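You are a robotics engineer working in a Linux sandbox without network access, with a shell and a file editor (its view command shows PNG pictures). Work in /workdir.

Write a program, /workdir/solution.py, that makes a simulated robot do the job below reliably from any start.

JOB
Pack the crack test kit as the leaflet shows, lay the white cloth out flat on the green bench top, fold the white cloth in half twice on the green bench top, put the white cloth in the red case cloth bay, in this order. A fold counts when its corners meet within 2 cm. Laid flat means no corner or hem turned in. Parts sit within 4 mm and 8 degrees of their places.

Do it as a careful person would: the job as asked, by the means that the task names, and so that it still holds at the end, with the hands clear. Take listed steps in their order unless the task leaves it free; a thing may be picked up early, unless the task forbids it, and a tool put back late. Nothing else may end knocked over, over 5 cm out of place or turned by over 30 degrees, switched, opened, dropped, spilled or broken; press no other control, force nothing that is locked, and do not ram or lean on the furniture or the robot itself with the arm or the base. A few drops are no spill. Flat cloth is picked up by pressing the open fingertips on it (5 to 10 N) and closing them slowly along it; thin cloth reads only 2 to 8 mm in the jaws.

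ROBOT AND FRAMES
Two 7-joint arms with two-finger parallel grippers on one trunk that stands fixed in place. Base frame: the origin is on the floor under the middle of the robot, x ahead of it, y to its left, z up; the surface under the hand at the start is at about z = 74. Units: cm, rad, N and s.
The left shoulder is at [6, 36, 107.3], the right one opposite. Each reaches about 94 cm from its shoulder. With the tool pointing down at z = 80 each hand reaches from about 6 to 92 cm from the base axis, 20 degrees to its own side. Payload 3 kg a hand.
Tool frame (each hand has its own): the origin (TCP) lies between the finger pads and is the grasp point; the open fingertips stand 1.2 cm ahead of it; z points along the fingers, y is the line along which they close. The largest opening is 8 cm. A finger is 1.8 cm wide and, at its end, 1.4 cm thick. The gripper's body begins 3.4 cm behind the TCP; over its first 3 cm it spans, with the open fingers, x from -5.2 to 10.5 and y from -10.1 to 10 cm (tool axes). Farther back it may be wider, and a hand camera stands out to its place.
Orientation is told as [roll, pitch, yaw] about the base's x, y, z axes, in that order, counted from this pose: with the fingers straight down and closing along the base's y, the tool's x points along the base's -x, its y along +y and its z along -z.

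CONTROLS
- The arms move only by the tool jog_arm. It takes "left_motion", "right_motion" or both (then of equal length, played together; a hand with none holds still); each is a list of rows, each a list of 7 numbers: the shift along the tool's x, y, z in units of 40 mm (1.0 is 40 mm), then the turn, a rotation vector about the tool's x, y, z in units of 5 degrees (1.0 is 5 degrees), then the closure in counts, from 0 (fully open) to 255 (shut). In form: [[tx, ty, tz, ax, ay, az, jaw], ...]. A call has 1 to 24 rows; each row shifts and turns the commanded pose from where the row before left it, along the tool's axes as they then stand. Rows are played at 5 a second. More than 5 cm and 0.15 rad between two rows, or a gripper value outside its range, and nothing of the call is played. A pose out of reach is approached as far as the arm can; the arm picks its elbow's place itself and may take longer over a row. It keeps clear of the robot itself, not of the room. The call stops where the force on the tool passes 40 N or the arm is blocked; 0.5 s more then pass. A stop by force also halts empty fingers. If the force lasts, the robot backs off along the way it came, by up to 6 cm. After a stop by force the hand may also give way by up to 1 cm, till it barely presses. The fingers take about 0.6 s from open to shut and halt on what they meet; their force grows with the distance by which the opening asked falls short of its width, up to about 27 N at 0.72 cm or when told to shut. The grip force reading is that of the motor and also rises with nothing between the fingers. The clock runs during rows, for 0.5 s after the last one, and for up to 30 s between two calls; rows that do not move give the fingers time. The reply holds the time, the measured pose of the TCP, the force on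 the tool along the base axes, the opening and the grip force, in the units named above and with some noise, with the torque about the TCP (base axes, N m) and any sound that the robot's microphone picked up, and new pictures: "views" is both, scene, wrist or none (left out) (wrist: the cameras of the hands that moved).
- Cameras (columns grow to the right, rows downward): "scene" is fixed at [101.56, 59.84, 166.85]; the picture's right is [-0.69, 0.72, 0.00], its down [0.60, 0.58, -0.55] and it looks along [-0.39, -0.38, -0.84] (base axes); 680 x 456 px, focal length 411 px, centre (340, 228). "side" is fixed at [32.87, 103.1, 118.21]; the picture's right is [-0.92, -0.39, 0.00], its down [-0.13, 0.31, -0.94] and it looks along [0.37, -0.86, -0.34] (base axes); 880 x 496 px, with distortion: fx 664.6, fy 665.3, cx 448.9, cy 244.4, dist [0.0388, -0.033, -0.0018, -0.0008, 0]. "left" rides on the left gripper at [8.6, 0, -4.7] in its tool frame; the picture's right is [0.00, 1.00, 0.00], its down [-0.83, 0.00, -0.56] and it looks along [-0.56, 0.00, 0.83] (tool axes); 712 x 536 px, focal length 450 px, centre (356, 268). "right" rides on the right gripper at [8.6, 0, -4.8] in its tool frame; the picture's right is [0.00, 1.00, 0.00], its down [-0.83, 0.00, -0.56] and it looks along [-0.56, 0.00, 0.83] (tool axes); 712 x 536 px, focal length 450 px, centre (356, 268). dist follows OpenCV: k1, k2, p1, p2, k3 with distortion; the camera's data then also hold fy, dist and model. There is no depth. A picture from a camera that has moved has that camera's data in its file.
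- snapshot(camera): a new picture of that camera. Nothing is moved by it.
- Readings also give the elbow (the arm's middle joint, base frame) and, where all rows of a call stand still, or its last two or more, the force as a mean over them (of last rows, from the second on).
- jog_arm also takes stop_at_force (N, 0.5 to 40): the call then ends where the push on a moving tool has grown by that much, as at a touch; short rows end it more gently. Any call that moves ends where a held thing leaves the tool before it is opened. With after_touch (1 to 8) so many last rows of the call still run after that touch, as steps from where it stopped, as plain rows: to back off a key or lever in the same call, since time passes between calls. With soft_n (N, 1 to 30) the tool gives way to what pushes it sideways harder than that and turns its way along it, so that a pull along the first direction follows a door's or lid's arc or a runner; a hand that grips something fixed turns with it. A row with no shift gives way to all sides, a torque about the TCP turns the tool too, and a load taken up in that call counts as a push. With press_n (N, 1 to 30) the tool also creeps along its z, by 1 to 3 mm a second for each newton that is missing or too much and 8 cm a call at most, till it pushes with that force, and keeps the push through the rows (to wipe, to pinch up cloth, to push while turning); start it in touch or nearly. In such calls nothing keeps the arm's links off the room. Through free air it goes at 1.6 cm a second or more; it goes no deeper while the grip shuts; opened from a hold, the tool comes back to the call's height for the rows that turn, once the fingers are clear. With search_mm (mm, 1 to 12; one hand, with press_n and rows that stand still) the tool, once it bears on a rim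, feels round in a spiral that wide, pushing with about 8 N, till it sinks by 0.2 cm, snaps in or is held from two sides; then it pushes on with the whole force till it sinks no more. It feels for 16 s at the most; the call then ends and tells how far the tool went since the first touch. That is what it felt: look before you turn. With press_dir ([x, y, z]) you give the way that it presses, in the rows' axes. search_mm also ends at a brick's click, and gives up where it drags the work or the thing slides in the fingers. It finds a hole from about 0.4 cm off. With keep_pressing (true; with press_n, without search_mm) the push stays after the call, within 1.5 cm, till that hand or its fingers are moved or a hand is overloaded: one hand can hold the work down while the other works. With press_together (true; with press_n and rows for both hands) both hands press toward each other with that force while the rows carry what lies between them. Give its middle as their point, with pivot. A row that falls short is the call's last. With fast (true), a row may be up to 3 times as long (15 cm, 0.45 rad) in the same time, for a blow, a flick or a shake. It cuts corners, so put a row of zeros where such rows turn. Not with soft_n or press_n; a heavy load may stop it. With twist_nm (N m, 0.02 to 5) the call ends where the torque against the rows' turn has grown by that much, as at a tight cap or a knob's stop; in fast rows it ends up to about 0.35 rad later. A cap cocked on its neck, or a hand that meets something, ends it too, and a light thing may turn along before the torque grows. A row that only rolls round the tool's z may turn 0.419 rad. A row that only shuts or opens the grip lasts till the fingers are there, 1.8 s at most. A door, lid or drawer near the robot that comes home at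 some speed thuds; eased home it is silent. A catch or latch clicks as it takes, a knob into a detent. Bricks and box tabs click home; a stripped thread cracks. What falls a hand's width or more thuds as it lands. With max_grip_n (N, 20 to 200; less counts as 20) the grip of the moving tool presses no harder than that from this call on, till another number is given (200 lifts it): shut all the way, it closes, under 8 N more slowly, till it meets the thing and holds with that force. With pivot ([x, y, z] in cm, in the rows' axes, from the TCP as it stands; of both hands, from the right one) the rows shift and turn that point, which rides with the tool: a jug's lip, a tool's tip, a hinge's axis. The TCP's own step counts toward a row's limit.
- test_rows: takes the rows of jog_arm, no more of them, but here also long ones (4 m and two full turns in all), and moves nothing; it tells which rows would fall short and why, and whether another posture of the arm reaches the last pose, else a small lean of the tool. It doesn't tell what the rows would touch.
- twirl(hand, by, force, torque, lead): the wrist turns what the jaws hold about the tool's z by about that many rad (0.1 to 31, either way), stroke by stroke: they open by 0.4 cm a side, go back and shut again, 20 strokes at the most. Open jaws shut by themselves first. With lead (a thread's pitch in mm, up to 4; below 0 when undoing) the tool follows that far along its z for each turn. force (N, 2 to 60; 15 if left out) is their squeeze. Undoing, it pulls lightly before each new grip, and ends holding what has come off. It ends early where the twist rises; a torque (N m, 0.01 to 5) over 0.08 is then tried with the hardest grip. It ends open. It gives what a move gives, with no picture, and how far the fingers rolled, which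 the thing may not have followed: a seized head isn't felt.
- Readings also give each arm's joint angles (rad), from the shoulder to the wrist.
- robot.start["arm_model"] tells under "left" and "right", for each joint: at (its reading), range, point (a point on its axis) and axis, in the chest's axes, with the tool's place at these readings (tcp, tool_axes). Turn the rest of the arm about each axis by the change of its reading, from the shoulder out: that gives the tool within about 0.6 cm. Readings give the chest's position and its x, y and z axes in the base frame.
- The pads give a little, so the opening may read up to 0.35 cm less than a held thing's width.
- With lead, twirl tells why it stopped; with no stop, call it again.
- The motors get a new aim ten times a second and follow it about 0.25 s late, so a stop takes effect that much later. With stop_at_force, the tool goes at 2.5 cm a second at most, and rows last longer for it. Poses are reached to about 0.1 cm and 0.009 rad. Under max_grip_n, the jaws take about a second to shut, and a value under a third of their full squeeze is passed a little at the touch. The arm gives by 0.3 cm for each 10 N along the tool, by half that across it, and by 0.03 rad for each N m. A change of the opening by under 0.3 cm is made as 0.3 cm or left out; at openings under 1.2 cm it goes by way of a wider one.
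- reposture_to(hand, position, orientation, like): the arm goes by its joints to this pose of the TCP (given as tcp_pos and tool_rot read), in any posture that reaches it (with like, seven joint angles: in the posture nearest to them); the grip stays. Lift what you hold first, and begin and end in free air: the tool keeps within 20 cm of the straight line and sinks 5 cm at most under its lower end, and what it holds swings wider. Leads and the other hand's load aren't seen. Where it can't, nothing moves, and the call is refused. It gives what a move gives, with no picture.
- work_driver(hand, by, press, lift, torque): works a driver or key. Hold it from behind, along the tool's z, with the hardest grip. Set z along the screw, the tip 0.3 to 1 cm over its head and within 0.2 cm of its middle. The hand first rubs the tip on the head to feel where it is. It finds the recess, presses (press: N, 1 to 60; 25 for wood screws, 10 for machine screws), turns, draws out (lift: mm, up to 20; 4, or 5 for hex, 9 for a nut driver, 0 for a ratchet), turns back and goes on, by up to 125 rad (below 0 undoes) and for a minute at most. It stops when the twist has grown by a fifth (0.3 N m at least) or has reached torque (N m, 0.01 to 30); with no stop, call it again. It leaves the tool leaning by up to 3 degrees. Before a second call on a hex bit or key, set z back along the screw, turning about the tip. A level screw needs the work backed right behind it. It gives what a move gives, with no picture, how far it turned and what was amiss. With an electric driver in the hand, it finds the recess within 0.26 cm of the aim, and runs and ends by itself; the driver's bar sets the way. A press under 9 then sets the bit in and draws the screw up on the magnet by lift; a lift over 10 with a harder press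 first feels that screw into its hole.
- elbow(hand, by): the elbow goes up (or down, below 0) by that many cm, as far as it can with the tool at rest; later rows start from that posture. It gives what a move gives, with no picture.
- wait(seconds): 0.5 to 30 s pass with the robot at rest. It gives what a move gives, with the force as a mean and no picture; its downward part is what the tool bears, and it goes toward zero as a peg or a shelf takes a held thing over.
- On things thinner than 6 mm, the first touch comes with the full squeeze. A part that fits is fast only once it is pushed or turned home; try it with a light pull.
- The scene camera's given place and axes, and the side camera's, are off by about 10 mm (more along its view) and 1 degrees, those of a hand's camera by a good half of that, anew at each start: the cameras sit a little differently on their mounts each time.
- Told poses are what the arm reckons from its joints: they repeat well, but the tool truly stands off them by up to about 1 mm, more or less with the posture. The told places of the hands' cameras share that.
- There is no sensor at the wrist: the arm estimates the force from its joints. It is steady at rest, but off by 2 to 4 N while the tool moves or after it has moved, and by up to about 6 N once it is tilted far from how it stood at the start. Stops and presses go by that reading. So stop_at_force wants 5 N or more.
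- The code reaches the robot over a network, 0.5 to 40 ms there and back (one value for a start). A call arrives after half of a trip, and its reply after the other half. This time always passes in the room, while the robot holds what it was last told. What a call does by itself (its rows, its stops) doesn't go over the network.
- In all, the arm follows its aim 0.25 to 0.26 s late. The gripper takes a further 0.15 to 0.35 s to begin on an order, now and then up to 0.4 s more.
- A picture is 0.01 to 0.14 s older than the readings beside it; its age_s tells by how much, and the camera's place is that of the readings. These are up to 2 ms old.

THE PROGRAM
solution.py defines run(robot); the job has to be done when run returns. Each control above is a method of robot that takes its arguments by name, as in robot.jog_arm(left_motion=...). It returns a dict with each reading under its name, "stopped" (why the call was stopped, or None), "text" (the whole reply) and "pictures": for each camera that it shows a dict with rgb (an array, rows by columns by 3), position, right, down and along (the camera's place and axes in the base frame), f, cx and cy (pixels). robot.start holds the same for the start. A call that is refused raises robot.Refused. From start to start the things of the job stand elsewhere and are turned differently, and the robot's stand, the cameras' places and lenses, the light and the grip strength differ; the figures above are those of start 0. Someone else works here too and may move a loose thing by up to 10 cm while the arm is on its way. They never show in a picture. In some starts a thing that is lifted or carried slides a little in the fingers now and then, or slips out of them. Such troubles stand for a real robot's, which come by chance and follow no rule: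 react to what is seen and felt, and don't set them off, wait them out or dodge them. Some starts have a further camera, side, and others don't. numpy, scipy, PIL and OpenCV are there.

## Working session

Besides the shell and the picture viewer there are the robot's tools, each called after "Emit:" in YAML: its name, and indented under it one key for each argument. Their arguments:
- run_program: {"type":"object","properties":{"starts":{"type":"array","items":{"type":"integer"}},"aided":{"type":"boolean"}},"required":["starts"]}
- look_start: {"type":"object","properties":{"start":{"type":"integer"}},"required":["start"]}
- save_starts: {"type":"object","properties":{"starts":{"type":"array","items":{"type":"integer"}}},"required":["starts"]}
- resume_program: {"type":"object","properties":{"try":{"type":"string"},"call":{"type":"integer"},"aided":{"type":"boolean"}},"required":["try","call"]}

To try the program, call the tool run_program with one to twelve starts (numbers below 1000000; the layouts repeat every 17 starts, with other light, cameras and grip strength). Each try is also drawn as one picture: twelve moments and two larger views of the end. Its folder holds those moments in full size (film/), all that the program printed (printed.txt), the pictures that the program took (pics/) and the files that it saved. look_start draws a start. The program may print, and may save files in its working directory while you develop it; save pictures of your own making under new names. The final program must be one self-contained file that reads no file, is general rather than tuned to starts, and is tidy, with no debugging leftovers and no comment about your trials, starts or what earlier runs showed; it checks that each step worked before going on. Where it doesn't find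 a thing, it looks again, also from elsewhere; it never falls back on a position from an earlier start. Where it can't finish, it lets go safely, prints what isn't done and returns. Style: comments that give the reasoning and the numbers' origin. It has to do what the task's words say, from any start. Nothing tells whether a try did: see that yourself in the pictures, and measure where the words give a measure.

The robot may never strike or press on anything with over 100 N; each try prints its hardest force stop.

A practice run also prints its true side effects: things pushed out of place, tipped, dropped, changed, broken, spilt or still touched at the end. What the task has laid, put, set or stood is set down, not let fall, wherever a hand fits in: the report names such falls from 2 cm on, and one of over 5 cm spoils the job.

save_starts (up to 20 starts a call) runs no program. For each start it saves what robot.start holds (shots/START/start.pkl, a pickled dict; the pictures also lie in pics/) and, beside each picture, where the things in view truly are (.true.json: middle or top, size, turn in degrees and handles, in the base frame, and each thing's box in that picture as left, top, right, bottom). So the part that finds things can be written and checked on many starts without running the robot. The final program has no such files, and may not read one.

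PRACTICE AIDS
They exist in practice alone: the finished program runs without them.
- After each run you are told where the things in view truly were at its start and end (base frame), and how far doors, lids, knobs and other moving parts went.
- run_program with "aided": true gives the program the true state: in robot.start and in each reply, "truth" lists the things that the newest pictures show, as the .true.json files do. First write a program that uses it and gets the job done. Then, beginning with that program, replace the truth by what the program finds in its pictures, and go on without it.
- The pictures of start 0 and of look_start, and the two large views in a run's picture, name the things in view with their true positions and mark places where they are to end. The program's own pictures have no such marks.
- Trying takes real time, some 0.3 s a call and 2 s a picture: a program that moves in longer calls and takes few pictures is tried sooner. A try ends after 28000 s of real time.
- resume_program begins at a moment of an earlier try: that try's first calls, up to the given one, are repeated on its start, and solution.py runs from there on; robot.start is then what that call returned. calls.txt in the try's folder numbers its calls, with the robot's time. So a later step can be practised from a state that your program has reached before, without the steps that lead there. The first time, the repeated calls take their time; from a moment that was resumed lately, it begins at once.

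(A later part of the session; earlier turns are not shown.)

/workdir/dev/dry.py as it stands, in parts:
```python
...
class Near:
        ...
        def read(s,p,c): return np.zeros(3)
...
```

Emit:
run_program:
  starts: [179,180,181,182,183,184,185,186,187,188,189,190]
  aided: true

```text
start 179: the program ran to its end; ended at 581 s after 308 calls; force stops 0; side effects: none; picture: runs/069_start179/film.png
truly, at the start (base frame, cm): blue cleaner can middle [61.4, 10.8, 81.5], turned 91.0 degrees; red dye can middle [79.9, 11.9, 81.5], turned 121.0 degrees; white developer can middle [71.2, 11.0, 81.5], turned 120.0 degrees; inspection torch middle [88.5, 1.8, 79.6], turned -67.0 degrees; stand magnifier middle [67.5, 3.4, 76.3], turned 27.0 degrees; brass block brush middle [48.7, 9.9, 76.0], turned -102.0 degrees; white cloth middle [62.0, -27.2, 74.6], its own corners [[50.7, -25.7, 74.2], [43.2, -41.7, 74.1], [75.2, -31.6, 74.1], [81.2, -11.2, 74.1]], 54% lying open; green bench top top [70.5, 5.0, 74.0], turned -90.0 degrees; red case cloth bay top [55.9, 38.8, 74.4], turned -90.0 degrees; red case middle [60.5, 35.0, 76.4], turned -90.0 degrees; test kit leaflet middle [91.3, 39.2, 87.3], turned -87.0 degrees
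truly, at the end (base frame, cm): blue cleaner can middle [72.4, 45.4, 81.9], turned 94.0 degrees; red dye can middle [72.5, 35.9, 81.9], turned 98.0 degrees; white developer can middle [72.5, 26.4, 81.9], turned 120.0 degrees; inspection torch middle [64.7, 23.6, 80.0], turned -60.0 degrees; stand magnifier middle [58.6, 23.6, 76.7], turned 27.0 degrees; brass block brush middle [49.8, 23.7, 76.4], turned -90.0 degrees; white cloth middle [55.6, 39.6, 74.8], its own corners [[63.7, 30.4, 75.5], [64.9, 30.8, 74.5], [64.1, 29.5, 74.7], [62.6, 30.0, 75.0]], 27% lying open; green bench top top [70.5, 5.0, 74.0], turned -90.0 degrees; red case cloth bay top [55.9, 38.9, 74.4], turned -90.0 degrees
off4.8 up0.9 inch0.0 lean0 in1.7 squeeze carry0.6 packed 265 S flat 0.98 strip 0.7/1.0 square 3.5 addon 2.7 bay 2.4 t580

start 180: the program ran to its end; ended at 578 s after 302 calls; force stops 0; side effects: none; picture: runs/069_start180/film.png
truly, at the start (base frame, cm): blue cleaner can middle [46.1, -1.8, 81.5], turned 44.0 degrees; red dye can middle [36.8, -11.2, 81.5], turned -18.0 degrees; white developer can middle [59.7, 1.7, 81.5], turned 50.0 degrees; inspection torch middle [45.9, 5.9, 79.6], turned 58.0 degrees; stand magnifier middle [54.5, -10.5, 76.3], turned 14.0 degrees; brass block brush middle [35.8, 2.9, 76.0], turned 47.0 degrees; white cloth middle [57.4, -35.6, 74.6], its own corners [[47.4, -29.9, 74.2], [34.4, -41.8, 74.1], [68.0, -44.5, 74.1], [81.2, -28.0, 74.1]], 54% lying open; green bench top top [60.5, -5.0, 74.0], turned -90.0 degrees; red case cloth bay top [45.9, 28.8, 74.4], turned -90.0 degrees; red case middle [50.5, 25.0, 76.4], turned -90.0 degrees; test kit leaflet middle [80.9, 36.3, 87.3], turned -90.0 degrees
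truly, at the end (base frame, cm): blue cleaner can middle [62.6, 35.5, 81.9], turned 18.0 degrees; red dye can middle [62.5, 25.9, 81.9], turned -18.0 degrees; white developer can middle [62.5, 16.4, 81.9], turned 50.0 degrees; inspection torch middle [54.7, 13.7, 80.0], turned 70.0 degrees; stand magnifier middle [48.6, 13.6, 76.7], turned 12.0 degrees; brass block brush middle [39.5, 13.6, 76.5], turned 90.0 degrees; white cloth middle [45.5, 29.2, 74.8], its own corners [[54.5, 19.8, 75.0], [53.4, 19.2, 74.5], [52.6, 19.4, 74.7], [53.5, 19.5, 74.9]], 26% lying open; green bench top top [60.5, -5.0, 74.0], turned -90.0 degrees; red case cloth bay top [45.9, 28.9, 74.4], turned -90.0 degrees
off4.8 up0.9 inch1.4 lean0 in1.7 inch carry0.6 packed 259 S flat 0.99 strip 0.9/1.0 square 2.0 addon 2.0 bay 1.9 t577

start 181: the program ran to its end; ended at 623 s after 323 calls; force stops 0; side effects: none; picture: runs/069_start181/film.png
truly, at the start (base frame, cm): blue cleaner can middle [53.0, -1.3, 81.5], turned 112.0 degrees; red dye can middle [74.9, -15.7, 81.5], turned 174.0 degrees; white developer can middle [67.5, -6.1, 81.5], turned 19.0 degrees; inspection torch middle [44.6, -13.0, 79.6], turned 113.0 degrees; stand magnifier middle [54.1, -12.1, 76.3], turned 167.0 degrees; brass block brush middle [75.2, -3.6, 76.0], turned 17.0 degrees; white cloth middle [65.3, -37.2, 74.6], its own corners [[54.1, -34.5, 74.2], [44.9, -49.4, 74.2], [77.9, -43.1, 74.1], [86.2, -23.5, 74.1]], 54% lying open; green bench top top [70.5, -10.0, 74.0], turned -90.0 degrees; red case cloth bay top [55.9, 23.8, 74.4], turned -90.0 degrees; red case middle [60.5, 20.0, 76.4], turned -90.0 degrees; test kit leaflet middle [91.0, 25.3, 87.3], turned -92.0 degrees
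truly, at the end (base frame, cm): blue cleaner can middle [72.6, 30.5, 81.9], turned 112.0 degrees; red dye can middle [72.5, 21.0, 81.9], turned -140.0 degrees; white developer can middle [72.6, 11.4, 81.9], turned 19.0 degrees; inspection torch middle [64.8, 8.6, 80.0], turned 124.0 degrees; stand magnifier middle [58.5, 8.6, 76.7], turned 167.0 degrees; brass block brush middle [49.7, 8.6, 76.4], turned -90.0 degrees; white cloth middle [55.0, 24.7, 74.8], its own corners [[63.5, 14.7, 74.6], [62.6, 15.5, 74.5], [62.0, 14.5, 74.5], [62.5, 14.3, 74.6]], 27% lying open; green bench top top [70.5, -10.0, 74.0], turned -90.0 degrees; red case cloth bay top [55.9, 23.9, 74.4], turned -90.0 degrees
off4.8 up0.9 inch0.0 lean0 in4.4 inch carry0.0 packed 248 S flat 1.0 strip 0.8/0.6 square 2.0 addon 2.1 bay 1.5 t623

start 182: the program ran to its end; ended at 345 s after 241 calls; force stops 0; side effects: none; picture: runs/069_start182/film.png
truly, at the start (base frame, cm): blue cleaner can middle [54.0, -1.4, 81.5], turned -66.0 degrees; red dye can middle [54.6, 13.9, 81.5], turned -123.0 degrees; white developer can middle [75.8, 12.4, 81.5], turned -15.0 degrees; inspection torch middle [85.8, 9.1, 79.6], turned 121.0 degrees; stand magnifier middle [64.3, 3.7, 76.3], turned -21.0 degrees; brass block brush middle [55.1, 5.8, 76.0], turned 104.0 degrees; white cloth middle [61.6, -25.0, 74.6], its own corners [[50.8, -21.2, 74.2], [40.0, -35.1, 74.1], [73.5, -32.0, 74.1], [83.8, -13.5, 74.1]], 54% lying open; green bench top top [70.5, 5.0, 74.0], turned -90.0 degrees; red case cloth bay top [55.9, 38.8, 74.4], turned -90.0 degrees; red case middle [60.5, 35.0, 76.4], turned -90.0 degrees
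truly, at the end (base frame, cm): blue cleaner can middle [72.5, 45.4, 81.9], turned -83.0 degrees; red dye can middle [72.5, 36.0, 81.9], turned -119.0 degrees; white developer can middle [72.6, 26.4, 81.9], turned -15.0 degrees; inspection torch middle [91.9, 2.9, 75.5], turned 31.0 degrees; stand magnifier middle [64.3, 3.7, 76.3], turned -21.0 degrees; brass block brush middle [55.1, 5.8, 76.0], turned 104.0 degrees; white cloth middle [61.6, -25.0, 74.6], its own corners [[50.8, -21.2, 74.2], [40.0, -35.1, 74.1], [73.5, -32.0, 74.1], [83.8, -13.5, 74.1]], 54% lying open; green bench top top [70.5, 5.0, 74.0], turned -90.0 degrees; red case cloth bay top [55.9, 38.8, 74.4], turned -90.0 degrees
Not done: packing the kit, laying the cloth flat, folding it twice, putting it in the bay (no hand can get at the torch).
off4.8 up0.9 inch1.4 lean0 in4.4 squeeze carry0.6 !pack t345

start 183: the program ran to its end; ended at 642 s after 345 calls; force stops 0; side effects: kit cloth is still touched; picture: runs/069_start183/film.png
truly, at the start (base frame, cm): blue cleaner can middle [36.2, -4.9, 81.5], turned -161.0 degrees; red dye can middle [50.0, -5.0, 81.5], turned 68.0 degrees; white developer can middle [77.5, -0.8, 81.5], turned -74.0 degrees; inspection torch middle [65.8, -2.4, 79.6], turned -8.0 degrees; stand magnifier middle [69.4, -14.0, 76.3], turned -15.0 degrees; brass block brush middle [49.4, -16.4, 76.0], turned 116.0 degrees; white cloth middle [50.4, -37.6, 74.6], its own corners [[39.1, -35.7, 74.2], [31.2, -51.5, 74.1], [63.5, -42.4, 74.1], [70.1, -22.2, 74.1]], 54% lying open; green bench top top [60.5, -10.0, 74.0], turned -90.0 degrees; red case cloth bay top [45.9, 23.8, 74.4], turned -90.0 degrees; red case middle [50.5, 20.0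, 76.4], turned -90.0 degrees; test kit leaflet middle [79.3, 27.2, 87.3], turned -89.0 degrees
truly, at the end (base frame, cm): blue cleaner can middle [62.6, 30.4, 81.9], turned -161.0 degrees; red dye can middle [62.6, 21.0, 81.9], turned 68.0 degrees; white developer can middle [62.5, 11.4, 81.9], turned -74.0 degrees; inspection torch middle [54.8, 8.6, 80.0], turned 3.0 degrees; stand magnifier middle [48.4, 8.6, 76.7], turned -14.0 degrees; brass block brush middle [39.6, 8.6, 76.5], turned -90.0 degrees; white cloth middle [42.8, -17.8, 74.4], its own corners [[51.8, -26.7, 74.4], [51.9, -26.2, 74.1], [51.0, -27.7, 74.1], [51.0, -27.1, 74.4]], 27% lying open; green bench top top [60.5, -10.0, 74.0], turned -90.0 degrees; red case cloth bay top [45.9, 23.8, 74.4], turned -90.0 degrees; red case middle [50.5, 20.0, 76.4], turned -90.0 degrees
off3.4 up0.9 inch0.0 lean0 in1.7 inch carry0.6 packed 395 S flat 0.99 strip 0.6/1.1 square 1.8 addon 1.9 RuntimeError: cap

start 184: the program ran to its end; ended at 516 s after 269 calls; force stops 1, the hardest at 40 N; side effects: none; picture: runs/069_start184/film.png
truly, at the start (base frame, cm): blue cleaner can middle [47.8, 9.8, 81.5], turned -33.0 degrees; red dye can middle [28.6, -4.8, 81.5], turned 111.0 degrees; white developer can middle [57.6, 8.9, 81.5], turned 161.0 degrees; inspection torch middle [46.4, -5.0, 79.6], turned -57.0 degrees; stand magnifier middle [31.2, 6.5, 76.3], turned 35.0 degrees; brass block brush middle [38.3, 2.7, 76.0], turned -9.0 degrees; white cloth middle [51.3, -22.9, 74.6], its own corners [[40.0, -21.6, 74.2], [32.4, -37.3, 74.1], [64.5, -27.2, 74.1], [70.5, -6.8, 74.1]], 54% lying open; green bench top top [55.5, 5.0, 74.0], turned -90.0 degrees; red case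 cloth bay top [40.9, 38.8, 74.4], turned -90.0 degrees; red case middle [45.5, 35.0, 76.4], turned -90.0 degrees; test kit leaflet middle [74.3, 44.5, 87.3], turned -91.0 degrees
truly, at the end (base frame, cm): blue cleaner can middle [57.6, 45.4, 81.9], turned -33.0 degrees; red dye can middle [57.5, 35.9, 81.9], turned 111.0 degrees; white developer can middle [57.6, 26.4, 81.9], turned 160.0 degrees; inspection torch middle [49.8, 23.7, 80.0], turned -34.0 degrees; stand magnifier middle [43.6, 23.6, 76.7], turned 23.0 degrees; brass block brush middle [34.8, 23.6, 76.4], turned 90.0 degrees; white cloth middle [40.0, 39.7, 74.8], its own corners [[48.4, 30.0, 75.0], [48.1, 30.0, 74.5], [47.2, 29.3, 74.9], [47.5, 29.8, 74.9]], 27% lying open; green bench top top [55.5, 5.0, 74.0], turned -90.0 degrees; red case cloth bay top [40.9, 38.8, 74.4], turned -90.0 degrees; red case middle [45.5, 35.0, 76.4], turned -90.0 degrees
off3.4 up0.9 inch1.4 lean0 in4.4 squeeze carry0.0 packed 217 S flat 0.98 strip 0.4/1.0 square 1.9 addon 1.9 bay 1.4 t515

start 185: the program ran to its end; ended at 523 s after 278 calls; force stops 1, the hardest at 40 N; side effects: none; picture: runs/069_start185/film.png
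truly, at the start (base frame, cm): blue cleaner can middle [51.5, 18.0, 81.5], turned -11.0 degrees; red dye can middle [56.6, 4.2, 81.5], turned 56.0 degrees; white developer can middle [76.7, 16.5, 81.5], turned 130.0 degrees; inspection torch middle [65.5, 19.1, 79.6], turned 94.0 degrees; stand magnifier middle [48.1, 8.2, 76.3], turned 114.0 degrees; brass block brush middle [70.7, 7.7, 76.0], turned -67.0 degrees; white cloth middle [60.2, -17.9, 74.6], its own corners [[48.9, -16.2, 74.2], [41.0, -32.0, 74.1], [73.3, -22.6, 74.1], [79.7, -2.3, 74.1]], 53% lying open; green bench top top [65.5, 10.0, 74.0], turned -90.0 degrees; red case cloth bay top [50.9, 43.8, 74.4], turned -90.0 degrees; red case middle [55.5, 40.0, 76.4], turned -90.0 degrees
truly, at the end (base frame, cm): blue cleaner can middle [67.6, 50.5, 81.9], turned -11.0 degrees; red dye can middle [67.6, 41.0, 81.9], turned 56.0 degrees; white developer can middle [67.6, 31.5, 81.9], turned 130.0 degrees; inspection torch middle [59.7, 28.6, 80.0], turned 94.0 degrees; stand magnifier middle [53.4, 28.6, 76.7], turned 114.0 degrees; brass block brush middle [44.5, 28.6, 76.5], turned -90.0 degrees; white cloth middle [50.1, 44.0, 74.8], its own corners [[58.8, 34.7, 74.9], [57.6, 34.1, 74.5], [56.5, 32.9, 74.7], [57.8, 34.3, 74.7]], 27% lying open; green bench top top [65.5, 10.0, 74.0], turned -90.0 degrees; red case cloth bay top [50.9, 43.8, 74.4], turned -90.0 degrees; red case middle [55.5, 40.0, 76.4], turned -90.0 degrees
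off3.4 up0.9 inch0.0 lean0 in4.4 squeeze carry0.6 packed 222 S flat 1.0 strip 0.3/0.7 square 2.0 addon 2.1 bay 2.9 t523

start 186: the program ran to its end; ended at 515 s after 276 calls; force stops 0; side effects: none; picture: runs/069_start186/film.png
truly, at the start (base frame, cm): blue cleaner can middle [46.8, -1.9, 81.5], turned 161.0 degrees; red dye can middle [62.2, 6.4, 81.5], turned 62.0 degrees; white developer can middle [79.2, -1.1, 81.5], turned -156.0 degrees; inspection torch middle [54.9, -10.1, 79.6], turned 177.0 degrees; stand magnifier middle [70.6, -8.3, 76.3], turned -158.0 degrees; brass block brush middle [73.1, 8.8, 76.0], turned -126.0 degrees; white cloth middle [63.9, -31.1, 74.6], its own corners [[52.7, -28.3, 74.2], [43.5, -43.4, 74.1], [76.5, -37.0, 74.1], [84.8, -17.4, 74.1]], 54% lying open; green bench top top [70.5, 0.0, 74.0], turned -90.0 degrees; red case cloth bay top [55.9, 33.8, 74.4], turned -90.0 degrees; red case middle [60.5, 30.0, 76.4], turned -90.0 degrees; test kit leaflet middle [91.0, 38.6, 87.3], turned -89.0 degrees
truly, at the end (base frame, cm): blue cleaner can middle [72.6, 40.5, 81.9], turned 161.0 degrees; red dye can middle [72.5, 30.9, 81.9], turned 62.0 degrees; white developer can middle [72.5, 21.5, 81.9], turned -156.0 degrees; inspection torch middle [64.7, 18.7, 80.0], turned -160.0 degrees; stand magnifier middle [58.5, 18.7, 76.7], turned -135.0 degrees; brass block brush middle [49.6, 18.7, 76.4], turned -90.0 degrees; white cloth middle [55.3, 34.9, 74.8], its own corners [[63.1, 25.5, 74.9], [63.9, 25.3, 74.5], [63.0, 24.1, 74.7], [61.8, 24.9, 74.9]], 27% lying open; green bench top top [70.5, 0.0, 74.0], turned -90.0 degrees; red case cloth bay top [55.9, 33.9, 74.4], turned -90.0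 degrees
off3.4 up0.9 inch1.4 lean0 in1.7 inch carry0.6 packed 207 S flat 0.99 strip 0.3/0.4 square 3.3 addon 3.1 bay 2.1 t514

start 187: the program ran to its end; ended at 529 s after 279 calls; force stops 1, the hardest at 40 N; side effects: none; picture: runs/069_start187/film.png
truly, at the start (base frame, cm): blue cleaner can middle [62.3, -3.9, 81.5], turned 177.0 degrees; red dye can middle [53.9, 6.2, 81.5], turned 50.0 degrees; white developer can middle [69.1, 4.5, 81.5], turned 162.0 degrees; inspection torch middle [83.4, 5.4, 79.6], turned -112.0 degrees; stand magnifier middle [79.1, 14.3, 76.3], turned 12.0 degrees; brass block brush middle [61.7, 12.3, 76.0], turned 2.0 degrees; white cloth middle [64.5, -20.3, 74.6], its own corners [[53.1, -20.0, 74.2], [47.1, -36.6, 74.1], [78.0, -23.4, 74.1], [82.1, -2.6, 74.1]], 54% lying open; green bench top top [70.5, 5.0, 74.0], turned -90.0 degrees; red case cloth bay top [55.9, 38.8, 74.4], turned -90.0 degrees; red case middle [60.5, 35.0, 76.4], turned -90.0 degrees; test kit leaflet middle [92.4, 44.8, 87.3], turned -90.0 degrees
truly, at the end (base frame, cm): blue cleaner can middle [72.6, 45.4, 81.9], turned 175.0 degrees; red dye can middle [72.5, 35.9, 81.9], turned 51.0 degrees; white developer can middle [72.6, 26.5, 81.9], turned 162.0 degrees; inspection torch middle [64.7, 23.6, 80.0], turned -112.0 degrees; stand magnifier middle [58.4, 23.6, 76.7], turned -68.0 degrees; brass block brush middle [49.6, 23.7, 76.4], turned -90.0 degrees; white cloth middle [55.4, 38.7, 74.8], its own corners [[63.6, 29.9, 74.9], [63.9, 28.9, 74.5], [62.9, 27.6, 75.1], [62.1, 28.9, 74.9]], 28% lying open; green bench top top [70.5, 5.0, 74.0], turned -90.0 degrees; red case cloth bay top [55.9, 38.8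, 74.4], turned -90.0 degrees
off3.4 up1.7 inch0.0 lean0 in1.7 squeeze carry0.0 packed 223 S flat 1.0 strip 0.4/1.2 square 3.4 addon 2.6 bay 2.4 t528

start 188: the program ran to its end; ended at 527 s after 277 calls; force stops 0; side effects: none; picture: runs/069_start188/film.png
truly, at the start (base frame, cm): blue cleaner can middle [44.2, 1.9, 81.5], turned -177.0 degrees; red dye can middle [59.7, -5.0, 81.5], turned -22.0 degrees; white developer can middle [68.3, -8.5, 81.5], turned -19.0 degrees; inspection torch middle [53.0, -16.0, 79.6], turned 59.0 degrees; stand magnifier middle [66.2, 4.3, 76.3], turned -122.0 degrees; brass block brush middle [40.2, -16.1, 76.0], turned -31.0 degrees; white cloth middle [55.8, -35.0, 74.6], its own corners [[45.0, -31.4, 74.2], [34.5, -45.6, 74.1], [67.9, -41.7, 74.1], [77.8, -23.0, 74.1]], 54% lying open; green bench top top [65.5, -5.0, 74.0], turned -90.0 degrees; red case cloth bay top [50.9, 28.8, 74.4], turned -90.0 degrees; red case middle [55.5, 25.0, 76.4], turned -90.0 degrees; test kit leaflet middle [84.6, 33.9, 87.3], turned -90.0 degrees
truly, at the end (base frame, cm): blue cleaner can middle [67.6, 35.5, 81.9], turned -177.0 degrees; red dye can middle [67.5, 25.9, 81.9], turned -21.0 degrees; white developer can middle [67.5, 16.4, 81.9], turned -19.0 degrees; inspection torch middle [59.7, 13.7, 80.0], turned 82.0 degrees; stand magnifier middle [53.6, 13.6, 76.7], turned 39.0 degrees; brass block brush middle [44.6, 13.7, 76.4], turned 90.0 degrees; white cloth middle [50.4, 28.8, 74.8], its own corners [[60.4, 21.3, 74.5], [58.2, 18.8, 74.5], [57.7, 17.6, 74.8], [59.7, 20.8, 74.5]], 29% lying open; green bench top top [65.5, -5.0, 74.0], turned -90.0 degrees; red case cloth bay top [50.9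, 28.8, 74.4], turned -90.0 degrees
off3.4 up1.7 inch1.4 lean0 in1.7 inch carry0.6 packed 216 S flat 1.0 strip 0.1/0.3 square 4.6 addon 4.4 bay 4.6 t527

start 189: the program ran to its end; ended at 513 s after 270 calls; force stops 0; side effects: none; picture: runs/069_start189/film.png
truly, at the start (base frame, cm): blue cleaner can middle [62.7, -0.9, 81.5], turned 39.0 degrees; red dye can middle [53.6, 5.8, 81.5], turned -50.0 degrees; white developer can middle [44.2, 0.7, 81.5], turned -156.0 degrees; inspection torch middle [71.4, 9.2, 79.6], turned 99.0 degrees; stand magnifier middle [55.2, -7.4, 76.3], turned -77.0 degrees; brass block brush middle [42.8, -10.8, 76.0], turned -20.0 degrees; white cloth middle [60.1, -25.0, 74.6], its own corners [[48.9, -22.8, 74.2], [40.4, -38.3, 74.1], [73.2, -30.1, 74.1], [80.2, -10.2, 74.1]], 54% lying open; green bench top top [65.5, 0.0, 74.0], turned -90.0 degrees; red case cloth bay top [50.9, 33.8, 74.4], turned -90.0 degrees; red case middle [55.5, 30.0, 76.4], turned -90.0 degrees; test kit leaflet middle [86.1, 32.7, 87.3], turned -89.0 degrees
truly, at the end (base frame, cm): blue cleaner can middle [67.5, 40.5, 81.9], turned 51.0 degrees; red dye can middle [67.6, 30.9, 81.9], turned -73.0 degrees; white developer can middle [67.6, 21.5, 81.9], turned -157.0 degrees; inspection torch middle [59.8, 18.7, 80.0], turned 110.0 degrees; stand magnifier middle [53.5, 18.6, 76.7], turned -77.0 degrees; brass block brush middle [44.7, 18.6, 76.4], turned 90.0 degrees; white cloth middle [50.5, 34.7, 74.8], its own corners [[59.7, 26.0, 75.1], [58.3, 25.3, 74.5], [57.9, 23.9, 74.5], [58.4, 25.3, 75.1]], 27% lying open; green bench top top [65.5, 0.0, 74.0], turned -90.0 degrees; red case cloth bay top [50.9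, 33.8, 74.4], turned -90.0 degrees
off0.0 up0.0 inch0.0 lean0 in4.4 squeeze carry0.6 packed 211 S flat 1.0 strip 0.7/0.6 square 2.1 addon 1.8 bay 2.8 t512

start 190: the program ran to its end; ended at 533 s after 302 calls; force stops 0; side effects: none; picture: runs/069_start190/film.png
truly, at the start (base frame, cm): blue cleaner can middle [37.2, -11.1, 81.5], turned 73.0 degrees; red dye can middle [57.2, -3.4, 81.5], turned 30.0 degrees; white developer can middle [56.6, -12.1, 81.5], turned -7.0 degrees; inspection torch middle [71.7, -6.1, 79.6], turned 84.0 degrees; stand magnifier middle [49.1, -3.9, 76.3], turned -22.0 degrees; brass block brush middle [43.0, -17.3, 76.0], turned -88.0 degrees; white cloth middle [51.9, -35.9, 74.6], its own corners [[40.6, -33.9, 74.2], [32.3, -49.5, 74.1], [64.8, -41.0, 74.1], [71.9, -21.0, 74.1]], 54% lying open; red case cloth bay top [45.9, 23.8, 74.4], turned -90.0 degrees; red case middle [50.5, 20.0, 76.4], turned -90.0 degrees; test kit leaflet middle [79.0, 28.4, 87.3], turned -90.0 degrees
truly, at the end (base frame, cm): blue cleaner can middle [62.4, 30.4, 81.9], turned 73.0 degrees; red dye can middle [62.5, 21.0, 81.9], turned 28.0 degrees; white developer can middle [62.6, 11.4, 81.9], turned -6.0 degrees; inspection torch middle [54.8, 8.6, 80.0], turned 95.0 degrees; stand magnifier middle [48.5, 8.6, 76.7], turned -13.0 degrees; brass block brush middle [39.6, 8.6, 76.4], turned -90.0 degrees; white cloth middle [45.3, 24.7, 74.8], its own corners [[54.3, 15.6, 74.5], [52.9, 14.7, 74.5], [51.4, 13.4, 74.9], [53.3, 15.0, 74.5]], 28% lying open; green bench top top [60.5, -10.0, 74.0], turned -90.0 degrees; red case cloth bay top [45.9, 23.8, 74.4], turned -90.0 degrees
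off4.8 up0.4 inch0.0 lean0 in1.7 inch carry0.6 packed 241 S flat 1.0 strip 0.2/0.0 square 2.7 addon 2.6 bay 3.6 t532
```

```bash
cd /workdir; cat > /tmp/k7.py <<'E'
import re,glob,numpy as np,ast,sys
np.set_printoptions(precision=1,suppress=True,sign=' ',floatmode='fixed')
for d in sorted(glob.glob('/workdir/runs/%s_start*'%sys.argv[1])):
    L=open(d+'/notes.txt').read().split('\n'); S={}; W=''; N={}; BW=''
    for l in L:
        m=re.match(r'\[(\d+) \d+s\] CLOTH ([a-z ]+?) [\d./]+ (\[\[.*\]\])',l)
        if m: S[m[2]]=np.array(ast.literal_eval(m[3])); N[m[2]]=m[1]
        if 'widths' in l: W=l.split('widths')[1]
        if ' width ' in l: BW+=l.split('width')[1][:5]
        if 'aims' in l: aims=np.array([[float(v) for v in a.split()] for a in re.findall(r'\[([^\]]*)\]',l)[1:]])
    if 'square' not in S: continue
    print(d[-3:],open(d+'/printed.txt').read().strip().split(' packed')[0],W,'|',BW,'calls',*[N.get(k,'') for k in ('ridge','gathered','pinched','square')])
    for t in ('strip','inched'):
        if t in S: A,B,C,D=S[t][:,:2]; print('   %-7s D-A'%t,D-A,'C-B',C-B,end='')
    print()
    b=S['before']; A,B,C,D=b[:,:2]; u=(B+C-A-D); u/=np.linalg.norm(u); v=np.array([-u[1],u[0]])
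    k=np.argmin([abs((a[:2]-A)@v) for a in aims]); o=aims[k][:2]; inward=v*np.sign((aims[1-k][:2]-A)@v)
    for t in ('before','ridge','gathered','pinched')[::1 if len(sys.argv)>2 else 9]:
        if t in S: print('   %-9s len '%t,np.abs((S[t][[0,3,1,2],:2]-o)@u),' lat',(S[t][[0,3,1,2],:2]-o)@inward)
    h=S['hanging']; print('   hanging   long',-(h[[0,3,1,2],2]-h[:,2].mean()),' lat',(h[[0,3,1,2],1]-h[:,1].mean())*np.sign(inward[1]))
    for t in ('square','addon','bay pinch','bay'):
        if t not in S: continue
        s=S[t][[0,3,1,2],:2]; s=s-s.mean(0); lo,la=(-s[:,0],s[:,1]) if t in('square','addon') else (-s[:,1],-s[:,0])
        print('   %-9s long'%t,lo,' lat',la,'max %.1f'%max(np.linalg.norm(p-q) for p in s for q in s))
E
python /tmp/k7.py 069 v; grep -h STOP runs/069_start18[457]/notes.txt | cut -c1-200
```

```text
179 off4.8 up0.9 inch0.0 lean0 in1.7 squeeze carry0.6  0.68 0.57 |  0.84 calls 250 257 261 270
   strip   D-A [ 0.0 -0.7] C-B [ 0.9 -0.4]
   before    len  [ 18.8  18.2  18.6  19.0]  lat [-1.6 -1.5 -2.0 -1.1]
   ridge     len  [ 17.5  16.8  17.4  17.9]  lat [-1.8 -1.7 -1.9 -1.0]
   gathered  len  [ 16.0  15.4  15.7  16.3]  lat [-1.8 -1.8 -1.9 -1.0]
   pinched   len  [ 15.3  15.0  13.5  15.0]  lat [-0.7 -0.4 -2.9 -1.4]
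   hanging   long [-0.2  0.7 -1.0  0.6]  lat [ 0.0  1.4 -1.6  0.1]
   square    long [ 0.4  0.8 -1.4  0.2]  lat [ 0.3  1.3 -1.5 -0.1] max 3.5
   addon     long [ 0.2  0.5 -1.0  0.2]  lat [ 0.1  1.1 -1.1 -0.2] max 2.7
   bay pinch long [-0.1  0.3 -0.8  0.5]  lat [ 0.3  1.2 -1.2 -0.4] max 2.6
   bay       long [-0.2  0.2 -0.6  0.7]  lat [ 0.1  1.2 -1.1 -0.3] max 2.4
180 off4.8 up0.9 inch1.4 lean0 in1.7 inch carry0.6  0.44 0.49 |  1.19 calls 244 251 255 264
   strip   D-A [-0.2 -0.9] C-B [ 1.0 -0.3]   inched  D-A [-0.1 -0.9] C-B [ 0.6 -0.5]
   before    len  [ 18.7  18.0  18.6  19.1]  lat [-1.4 -1.6 -1.8 -1.2]
   ridge     len  [ 17.3  16.7  17.5  18.0]  lat [-1.8 -1.8 -1.7 -1.1]
   gathered  len  [ 15.8  15.3  15.8  16.2]  lat [-1.8 -1.8 -1.9 -1.3]
   pinched   len  [ 15.3  15.0  13.6  14.6]  lat [-1.7 -1.4 -2.5 -1.8]
   hanging   long [-0.5  0.4 -0.5  0.5]  lat [-0.9  0.3 -0.4  1.0]
   square    long [-0.0  0.5 -0.8  0.3]  lat [-0.9  0.0 -0.3  1.1] max 2.0
   addon     long [ 0.1  0.5 -0.8  0.3]  lat [-0.9  0.0 -0.3  1.1] max 2.0
   bay pinch long [-0.1  0.4 -0.7  0.4]  lat [-0.7  0.1 -0.3  1.1] max 1.9
   bay       long [-0.3 -0.0  0.3  0.1]  lat [-1.0 -0.0  0.1  0.9] max 1.9
181 off4.8 up0.9 inch0.0 lean0 in4.4 inch carry0.0  0.50 0.42 |  0.30 0.33 calls 251 258 262 271
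   strip   D-A [-0.3 -0.7] C-B [ 0.5 -0.4]
   before    len  [ 18.9  18.3  18.6  19.0]  lat [-1.1 -1.3 -1.4 -1.0]
   ridge     len  [ 17.5  16.9  17.4  17.8]  lat [-1.6 -1.7 -1.3 -0.8]
   gathered  len  [ 15.9  15.4  15.7  16.2]  lat [-1.6 -1.6 -1.4 -0.8]
   pinched   len  [ 15.4  15.1  13.5  15.0]  lat [-1.7 -1.5 -1.5 -0.5]
   hanging   long [-0.3  0.5 -0.8  0.7]  lat [-1.1 -0.2  0.2  1.0]
   square    long [ 0.3  0.7 -1.3  0.2]  lat [-0.8 -0.1  0.1  0.8] max 2.0
   addon     long [ 0.4  0.8 -1.4  0.2]  lat [-0.8 -0.1  0.1  0.8] max 2.1
   bay pinch long [ 0.0  0.5 -1.1  0.5]  lat [-0.6  0.1 -0.0  0.6] max 1.7
   bay       long [ 0.1  0.4 -0.8  0.2]  lat [-0.9  0.1  0.0  0.6] max 1.5
183 off3.4 up0.9 inch0.0 lean0 in1.7 inch carry0.6  0.61 0.46 |  calls 311 318 322 331
   strip   D-A [-0.2 -0.6] C-B [ 1.0 -0.5]
   before    len  [ 18.8  18.2  18.5  19.2]  lat [-1.4 -1.5 -2.0 -0.9]
   ridge     len  [ 17.3  16.8  17.4  18.1]  lat [-1.7 -1.8 -1.9 -0.9]
   gathered  len  [ 15.0  14.5  15.0  15.7]  lat [-1.9 -1.9 -2.0 -0.9]
   pinched   len  [ 13.5  13.6  13.4  14.7]  lat [-2.0 -1.6 -2.5 -1.2]
   hanging   long [-1.1  0.1 -0.3  1.4]  lat [-0.6  0.6 -0.8  0.7]
   square    long [-0.2  0.1 -0.8  0.8]  lat [-0.3  0.4 -0.5  0.4] max 1.8
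   addon     long [-0.2  0.1 -0.8  0.8]  lat [-0.3  0.5 -0.5  0.5] max 1.9
184 off3.4 up0.9 inch1.4 lean0 in4.4 squeeze carry0.0  0.48 0.41 |  0.33 calls 209 216 220 231
   strip   D-A [-0.3 -0.2] C-B [ 0.9 -0.4]   inched  D-A [-0.3 -0.3] C-B [ 0.7 -0.4]
   before    len  [ 18.5  18.4  18.6  19.2]  lat [-1.0 -1.2 -1.5 -0.7]
   ridge     len  [ 17.1  17.0  17.5  18.1]  lat [-1.4 -1.6 -1.4 -0.6]
   gathered  len  [ 15.0  14.8  15.2  15.8]  lat [-1.4 -1.6 -1.4 -0.6]
   pinched   len  [ 15.0  14.9  13.7  15.1]  lat [-1.5 -1.7 -1.2 -0.3]
   hanging   long [-0.4  0.6 -0.7  0.7]  lat [-0.8 -0.1 -0.1  0.9]
   square    long [ 0.1  0.6 -1.2  0.4]  lat [-0.5 -0.1 -0.2  0.8] max 1.9
   addon     long [ 0.1  0.6 -1.1  0.5]  lat [-0.7 -0.1 -0.1  0.9] max 1.9
   bay pinch long [-0.1  0.3 -0.8  0.7]  lat [-0.5  0.1 -0.3  0.7] max 1.8
   bay       long [-0.2 -0.0 -0.2  0.5]  lat [-0.6  0.3 -0.3  0.6] max 1.4
185 off3.4 up0.9 inch0.0 lean0 in4.4 squeeze carry0.6  0.59 0.68 |  0.82 calls 220 227 231 240
   strip   D-A [ 0.1 -0.3] C-B [ 0.6 -0.3]
   before    len  [ 18.7  18.5  18.7  19.0]  lat [-1.3 -1.1 -1.5 -0.9]
   ridge     len  [ 17.4  17.2  17.4  17.7]  lat [-1.3 -1.2 -1.4 -0.8]
   gathered  len  [ 15.3  15.1  15.2  15.5]  lat [-1.5 -1.4 -1.5 -1.0]
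   pinched   len  [ 15.4  15.2  13.8  14.9]  lat [-1.7 -1.6 -1.4 -0.6]
   hanging   long [-0.2  0.5 -1.0  0.7]  lat [-0.9  0.1 -0.1  1.1]
   square    long [ 0.1  0.7 -1.1  0.4]  lat [-0.9 -0.2 -0.1  1.1] max 2.0
   addon     long [ 0.2  0.6 -1.1  0.3]  lat [-1.0 -0.2 -0.1  1.1] max 2.1
   bay pinch long [-0.2  0.2 -0.7  0.7]  lat [-0.9 -0.1 -0.0  1.1] max 2.2
   bay       long [-0.7 -0.3 -0.1  1.1]  lat [-1.1 -0.1  0.1  1.2] max 2.9
186 off3.4 up0.9 inch1.4 lean0 in1.7 inch carry0.6  0.64 0.51 |  0.35 calls 220 227 231 240
   strip   D-A [-0.1 -0.3] C-B [ 0.3 -0.2]   inched  D-A [-0.2 -0.3] C-B [ 0.1 -0.2]
   before    len  [ 18.7  18.5  18.7  18.8]  lat [-1.4 -1.5 -1.5 -1.4]
   ridge     len  [ 17.3  16.9  17.4  17.7]  lat [-1.6 -1.7 -1.5 -1.2]
   gathered  len  [ 15.1  14.7  15.3  15.6]  lat [-1.5 -1.7 -1.5 -1.3]
   pinched   len  [ 14.0  14.2  13.6  15.0]  lat [-1.3 -1.0 -2.4 -1.6]
   hanging   long [-0.2  0.7 -1.1  0.8]  lat [ 0.3  1.3 -1.4 -0.1]
   square    long [ 0.1  0.9 -1.3  0.4]  lat [ 0.3  1.2 -1.2 -0.4] max 3.3
   addon     long [ 0.1  0.8 -1.3  0.3]  lat [ 0.3  1.2 -1.1 -0.3] max 3.1
   bay pinch long [-0.2  0.5 -1.0  0.6]  lat [ 0.2  1.2 -1.2 -0.2] max 2.9
   bay       long [-0.5  0.1 -0.3  0.9]  lat [-0.1  1.2 -0.9 -0.0] max 2.1
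187 off3.4 up1.7 inch0.0 lean0 in1.7 squeeze carry0.0  0.76 0.40 |  0.90 calls 221 228 232 241
   strip   D-A [-0.1 -0.4] C-B [ 1.1 -0.5]
   before    len  [ 18.8  18.4  18.6  19.1]  lat [-1.4 -1.5 -2.0 -0.9]
   ridge     len  [ 17.5  17.1  17.3  17.9]  lat [-1.6 -1.7 -1.9 -0.7]
   gathered  len  [ 15.4  15.0  15.1  15.7]  lat [-1.4 -1.5 -1.9 -0.8]
   pinched   len  [ 15.2  15.0  13.6  15.3]  lat [-0.6 -0.6 -2.7 -1.1]
   hanging   long [-0.7  0.8 -0.9  0.7]  lat [-0.2  1.6 -1.6  0.3]
   square    long [-0.2  0.9 -1.0  0.5]  lat [ 0.1  1.4 -1.4  0.1] max 3.4
   addon     long [-0.1  0.6 -1.0  0.4]  lat [-0.1  1.1 -0.9 -0.1] max 2.6
   bay pinch long [-0.4  0.5 -0.9  0.6]  lat [-0.0  1.2 -0.9 -0.1] max 2.5
   bay       long [-1.1 -0.1 -0.1  1.2]  lat [-0.5  1.0 -0.8  0.2] max 2.4
188 off3.4 up1.7 inch1.4 lean0 in1.7 inch carry0.6  0.38 1.12 |  0.40 calls 221 228 232 241
   strip   D-A [ 0.0  0.1] C-B [ 0.2 -0.2]   inched  D-A [-0.1  0.2] C-B [ 0.0 -0.1]
   before    len  [ 18.5  18.7  18.8  18.9]  lat [-1.4 -1.5 -1.4 -1.4]
   ridge     len  [ 16.8  17.0  17.4  17.6]  lat [-1.7 -1.7 -1.2 -1.2]
   gathered  len  [ 14.7  14.9  15.5  15.7]  lat [-1.7 -1.7 -1.2 -1.2]
   pinched   len  [ 14.5  14.8  16.2  16.4]  lat [-0.8 -0.9 -0.4 -0.4]
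   hanging   long [-1.8 -0.8  0.5  2.2]  lat [-1.3 -0.6  0.6  1.4]
   square    long [-1.6 -0.7  0.3  1.9]  lat [-1.5 -0.7  0.5  1.5] max 4.6
   addon     long [-1.4 -0.7  0.1  1.9]  lat [-1.4 -0.8  0.6  1.5] max 4.4
   bay pinch long [-1.6 -0.8  0.3  2.1]  lat [-1.3 -0.7  0.5  1.4] max 4.6
   bay       long [-1.7 -1.2  0.8  2.0]  lat [-1.4 -0.7  0.8  1.3] max 4.6
189 off0.0 up0.0 inch0.0 lean0 in4.4 squeeze carry0.6  0.32 0.39 |  0.35 calls 216  223 232
   strip   D-A [-0.1 -0.7] C-B [ 0.4 -0.4]
   before    len  [ 19.0  18.4  18.5  18.9]  lat [-1.1 -1.3 -1.5 -1.0]
   ridge     len  [ 17.7  17.2  17.6  18.0]  lat [-1.7 -1.7 -1.5 -1.0]
   pinched   len  [ 12.4  13.6  14.0  14.9]  lat [-2.9 -1.7 -1.4 -0.8]
   hanging   long [-0.9 -0.1 -0.1  1.2]  lat [-0.8  0.4 -0.0  0.5]
   square    long [-0.4 -0.1 -0.5  0.9]  lat [-0.9  0.0  0.2  0.7] max 2.1
   addon     long [-0.1 -0.1 -0.6  0.8]  lat [-0.9  0.1  0.2  0.7] max 1.8
   bay pinch long [-0.6 -0.0 -0.4  1.1]  lat [-0.9  0.2  0.1  0.6] max 2.3
   bay       long [-0.9 -0.2 -0.2  1.2]  lat [-1.1  0.2  0.3  0.7] max 2.8
190 off4.8 up0.4 inch0.0 lean0 in1.7 inch carry0.6  0.58 0.40 |  0.36 calls 246 253 257 266
   strip   D-A [ 0.2 -0.1] C-B [ 0.0  0.0]
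   before    len  [ 18.8  18.8  18.8  18.8]  lat [-1.7 -1.5 -1.6 -1.6]
   ridge     len  [ 17.2  17.3  17.5  17.5]  lat [-2.1 -1.8 -1.6 -1.6]
   gathered  len  [ 15.7  15.8  15.8  15.8]  lat [-2.1 -1.9 -1.7 -1.7]
   pinched   len  [ 13.4  13.7  13.8  14.4]  lat [-2.2 -1.7 -1.6 -1.2]
   hanging   long [-1.2 -0.3  0.2  1.4]  lat [-1.2 -0.3  0.1  1.4]
   square    long [-0.4  0.1 -0.6  1.0]  lat [-1.0 -0.3 -0.1  1.3] max 2.7
   addon     long [-0.4  0.1 -0.6  0.9]  lat [-0.9 -0.2 -0.1  1.4] max 2.6
   bay pinch long [-0.5 -0.0 -0.5  1.1]  lat [-0.9 -0.3 -0.1  1.3] max 2.7
   bay       long [-0.9 -0.3 -0.0  1.3]  lat [-1.3 -0.3  0.1  1.6] max 3.6
[70 138s] STOP stopped in row 17 (left hand): the force on the tool changed by as much as was asked; the commanded pose now lies on the row's line, as far along as the tool got
[86 161s] STOP stopped in row 10 (left hand): the force on the tool changed by as much as was asked; the commanded pose now lies on the row's line, as far along as the tool got
[142 255s] STOP stopped in row 9 (right hand): the force on the tool changed by as much as was asked; the commanded pose now lies on the row's line, as far along as the tool got
[236 458s] STOP stopped in row 7 (right hand): the force on the tool passed its limit at 40 N (the readings are from after the stop); the commanded pose is now the measured one
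[102 185s] STOP stopped in row 3 (left hand): the force on the tool changed by as much as was asked; the commanded pose now lies on the row's line, as far along as the tool got
[156 280s] STOP stopped in row 9 (right hand): the force on the tool changed by as much as was asked; the commanded pose now lies on the row's line, as far along as the tool got
[245 464s] STOP stopped in row 7 (right hand): the force on the tool passed its limit at 40 N (the readings are from after the stop); the commanded pose is now the measured one
[36 87s] STOP stopped in row 17 (left hand): the force on the tool changed by as much as was asked; the commanded pose now lies on the row's line, as far along as the tool got
[85 156s] STOP stopped in row 10 (left hand): the force on the tool changed by as much as was asked; the commanded pose now lies on the row's line, as far along as the tool got
[102 182s] STOP stopped in row 4 (left hand): the force on the tool changed by as much as was asked; the commanded pose now lies on the row's line, as far along as the tool got
[156 283s] STOP stopped in row 9 (right hand): the force on the tool changed by as much as was asked; the commanded pose now lies on the row's line, as far along as the tool got
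[246 470s] STOP stopped in row 8 (right hand): the force on the tool passed its limit at 40 N (the readings are from after the stop); the commanded pose is now the measured one
```

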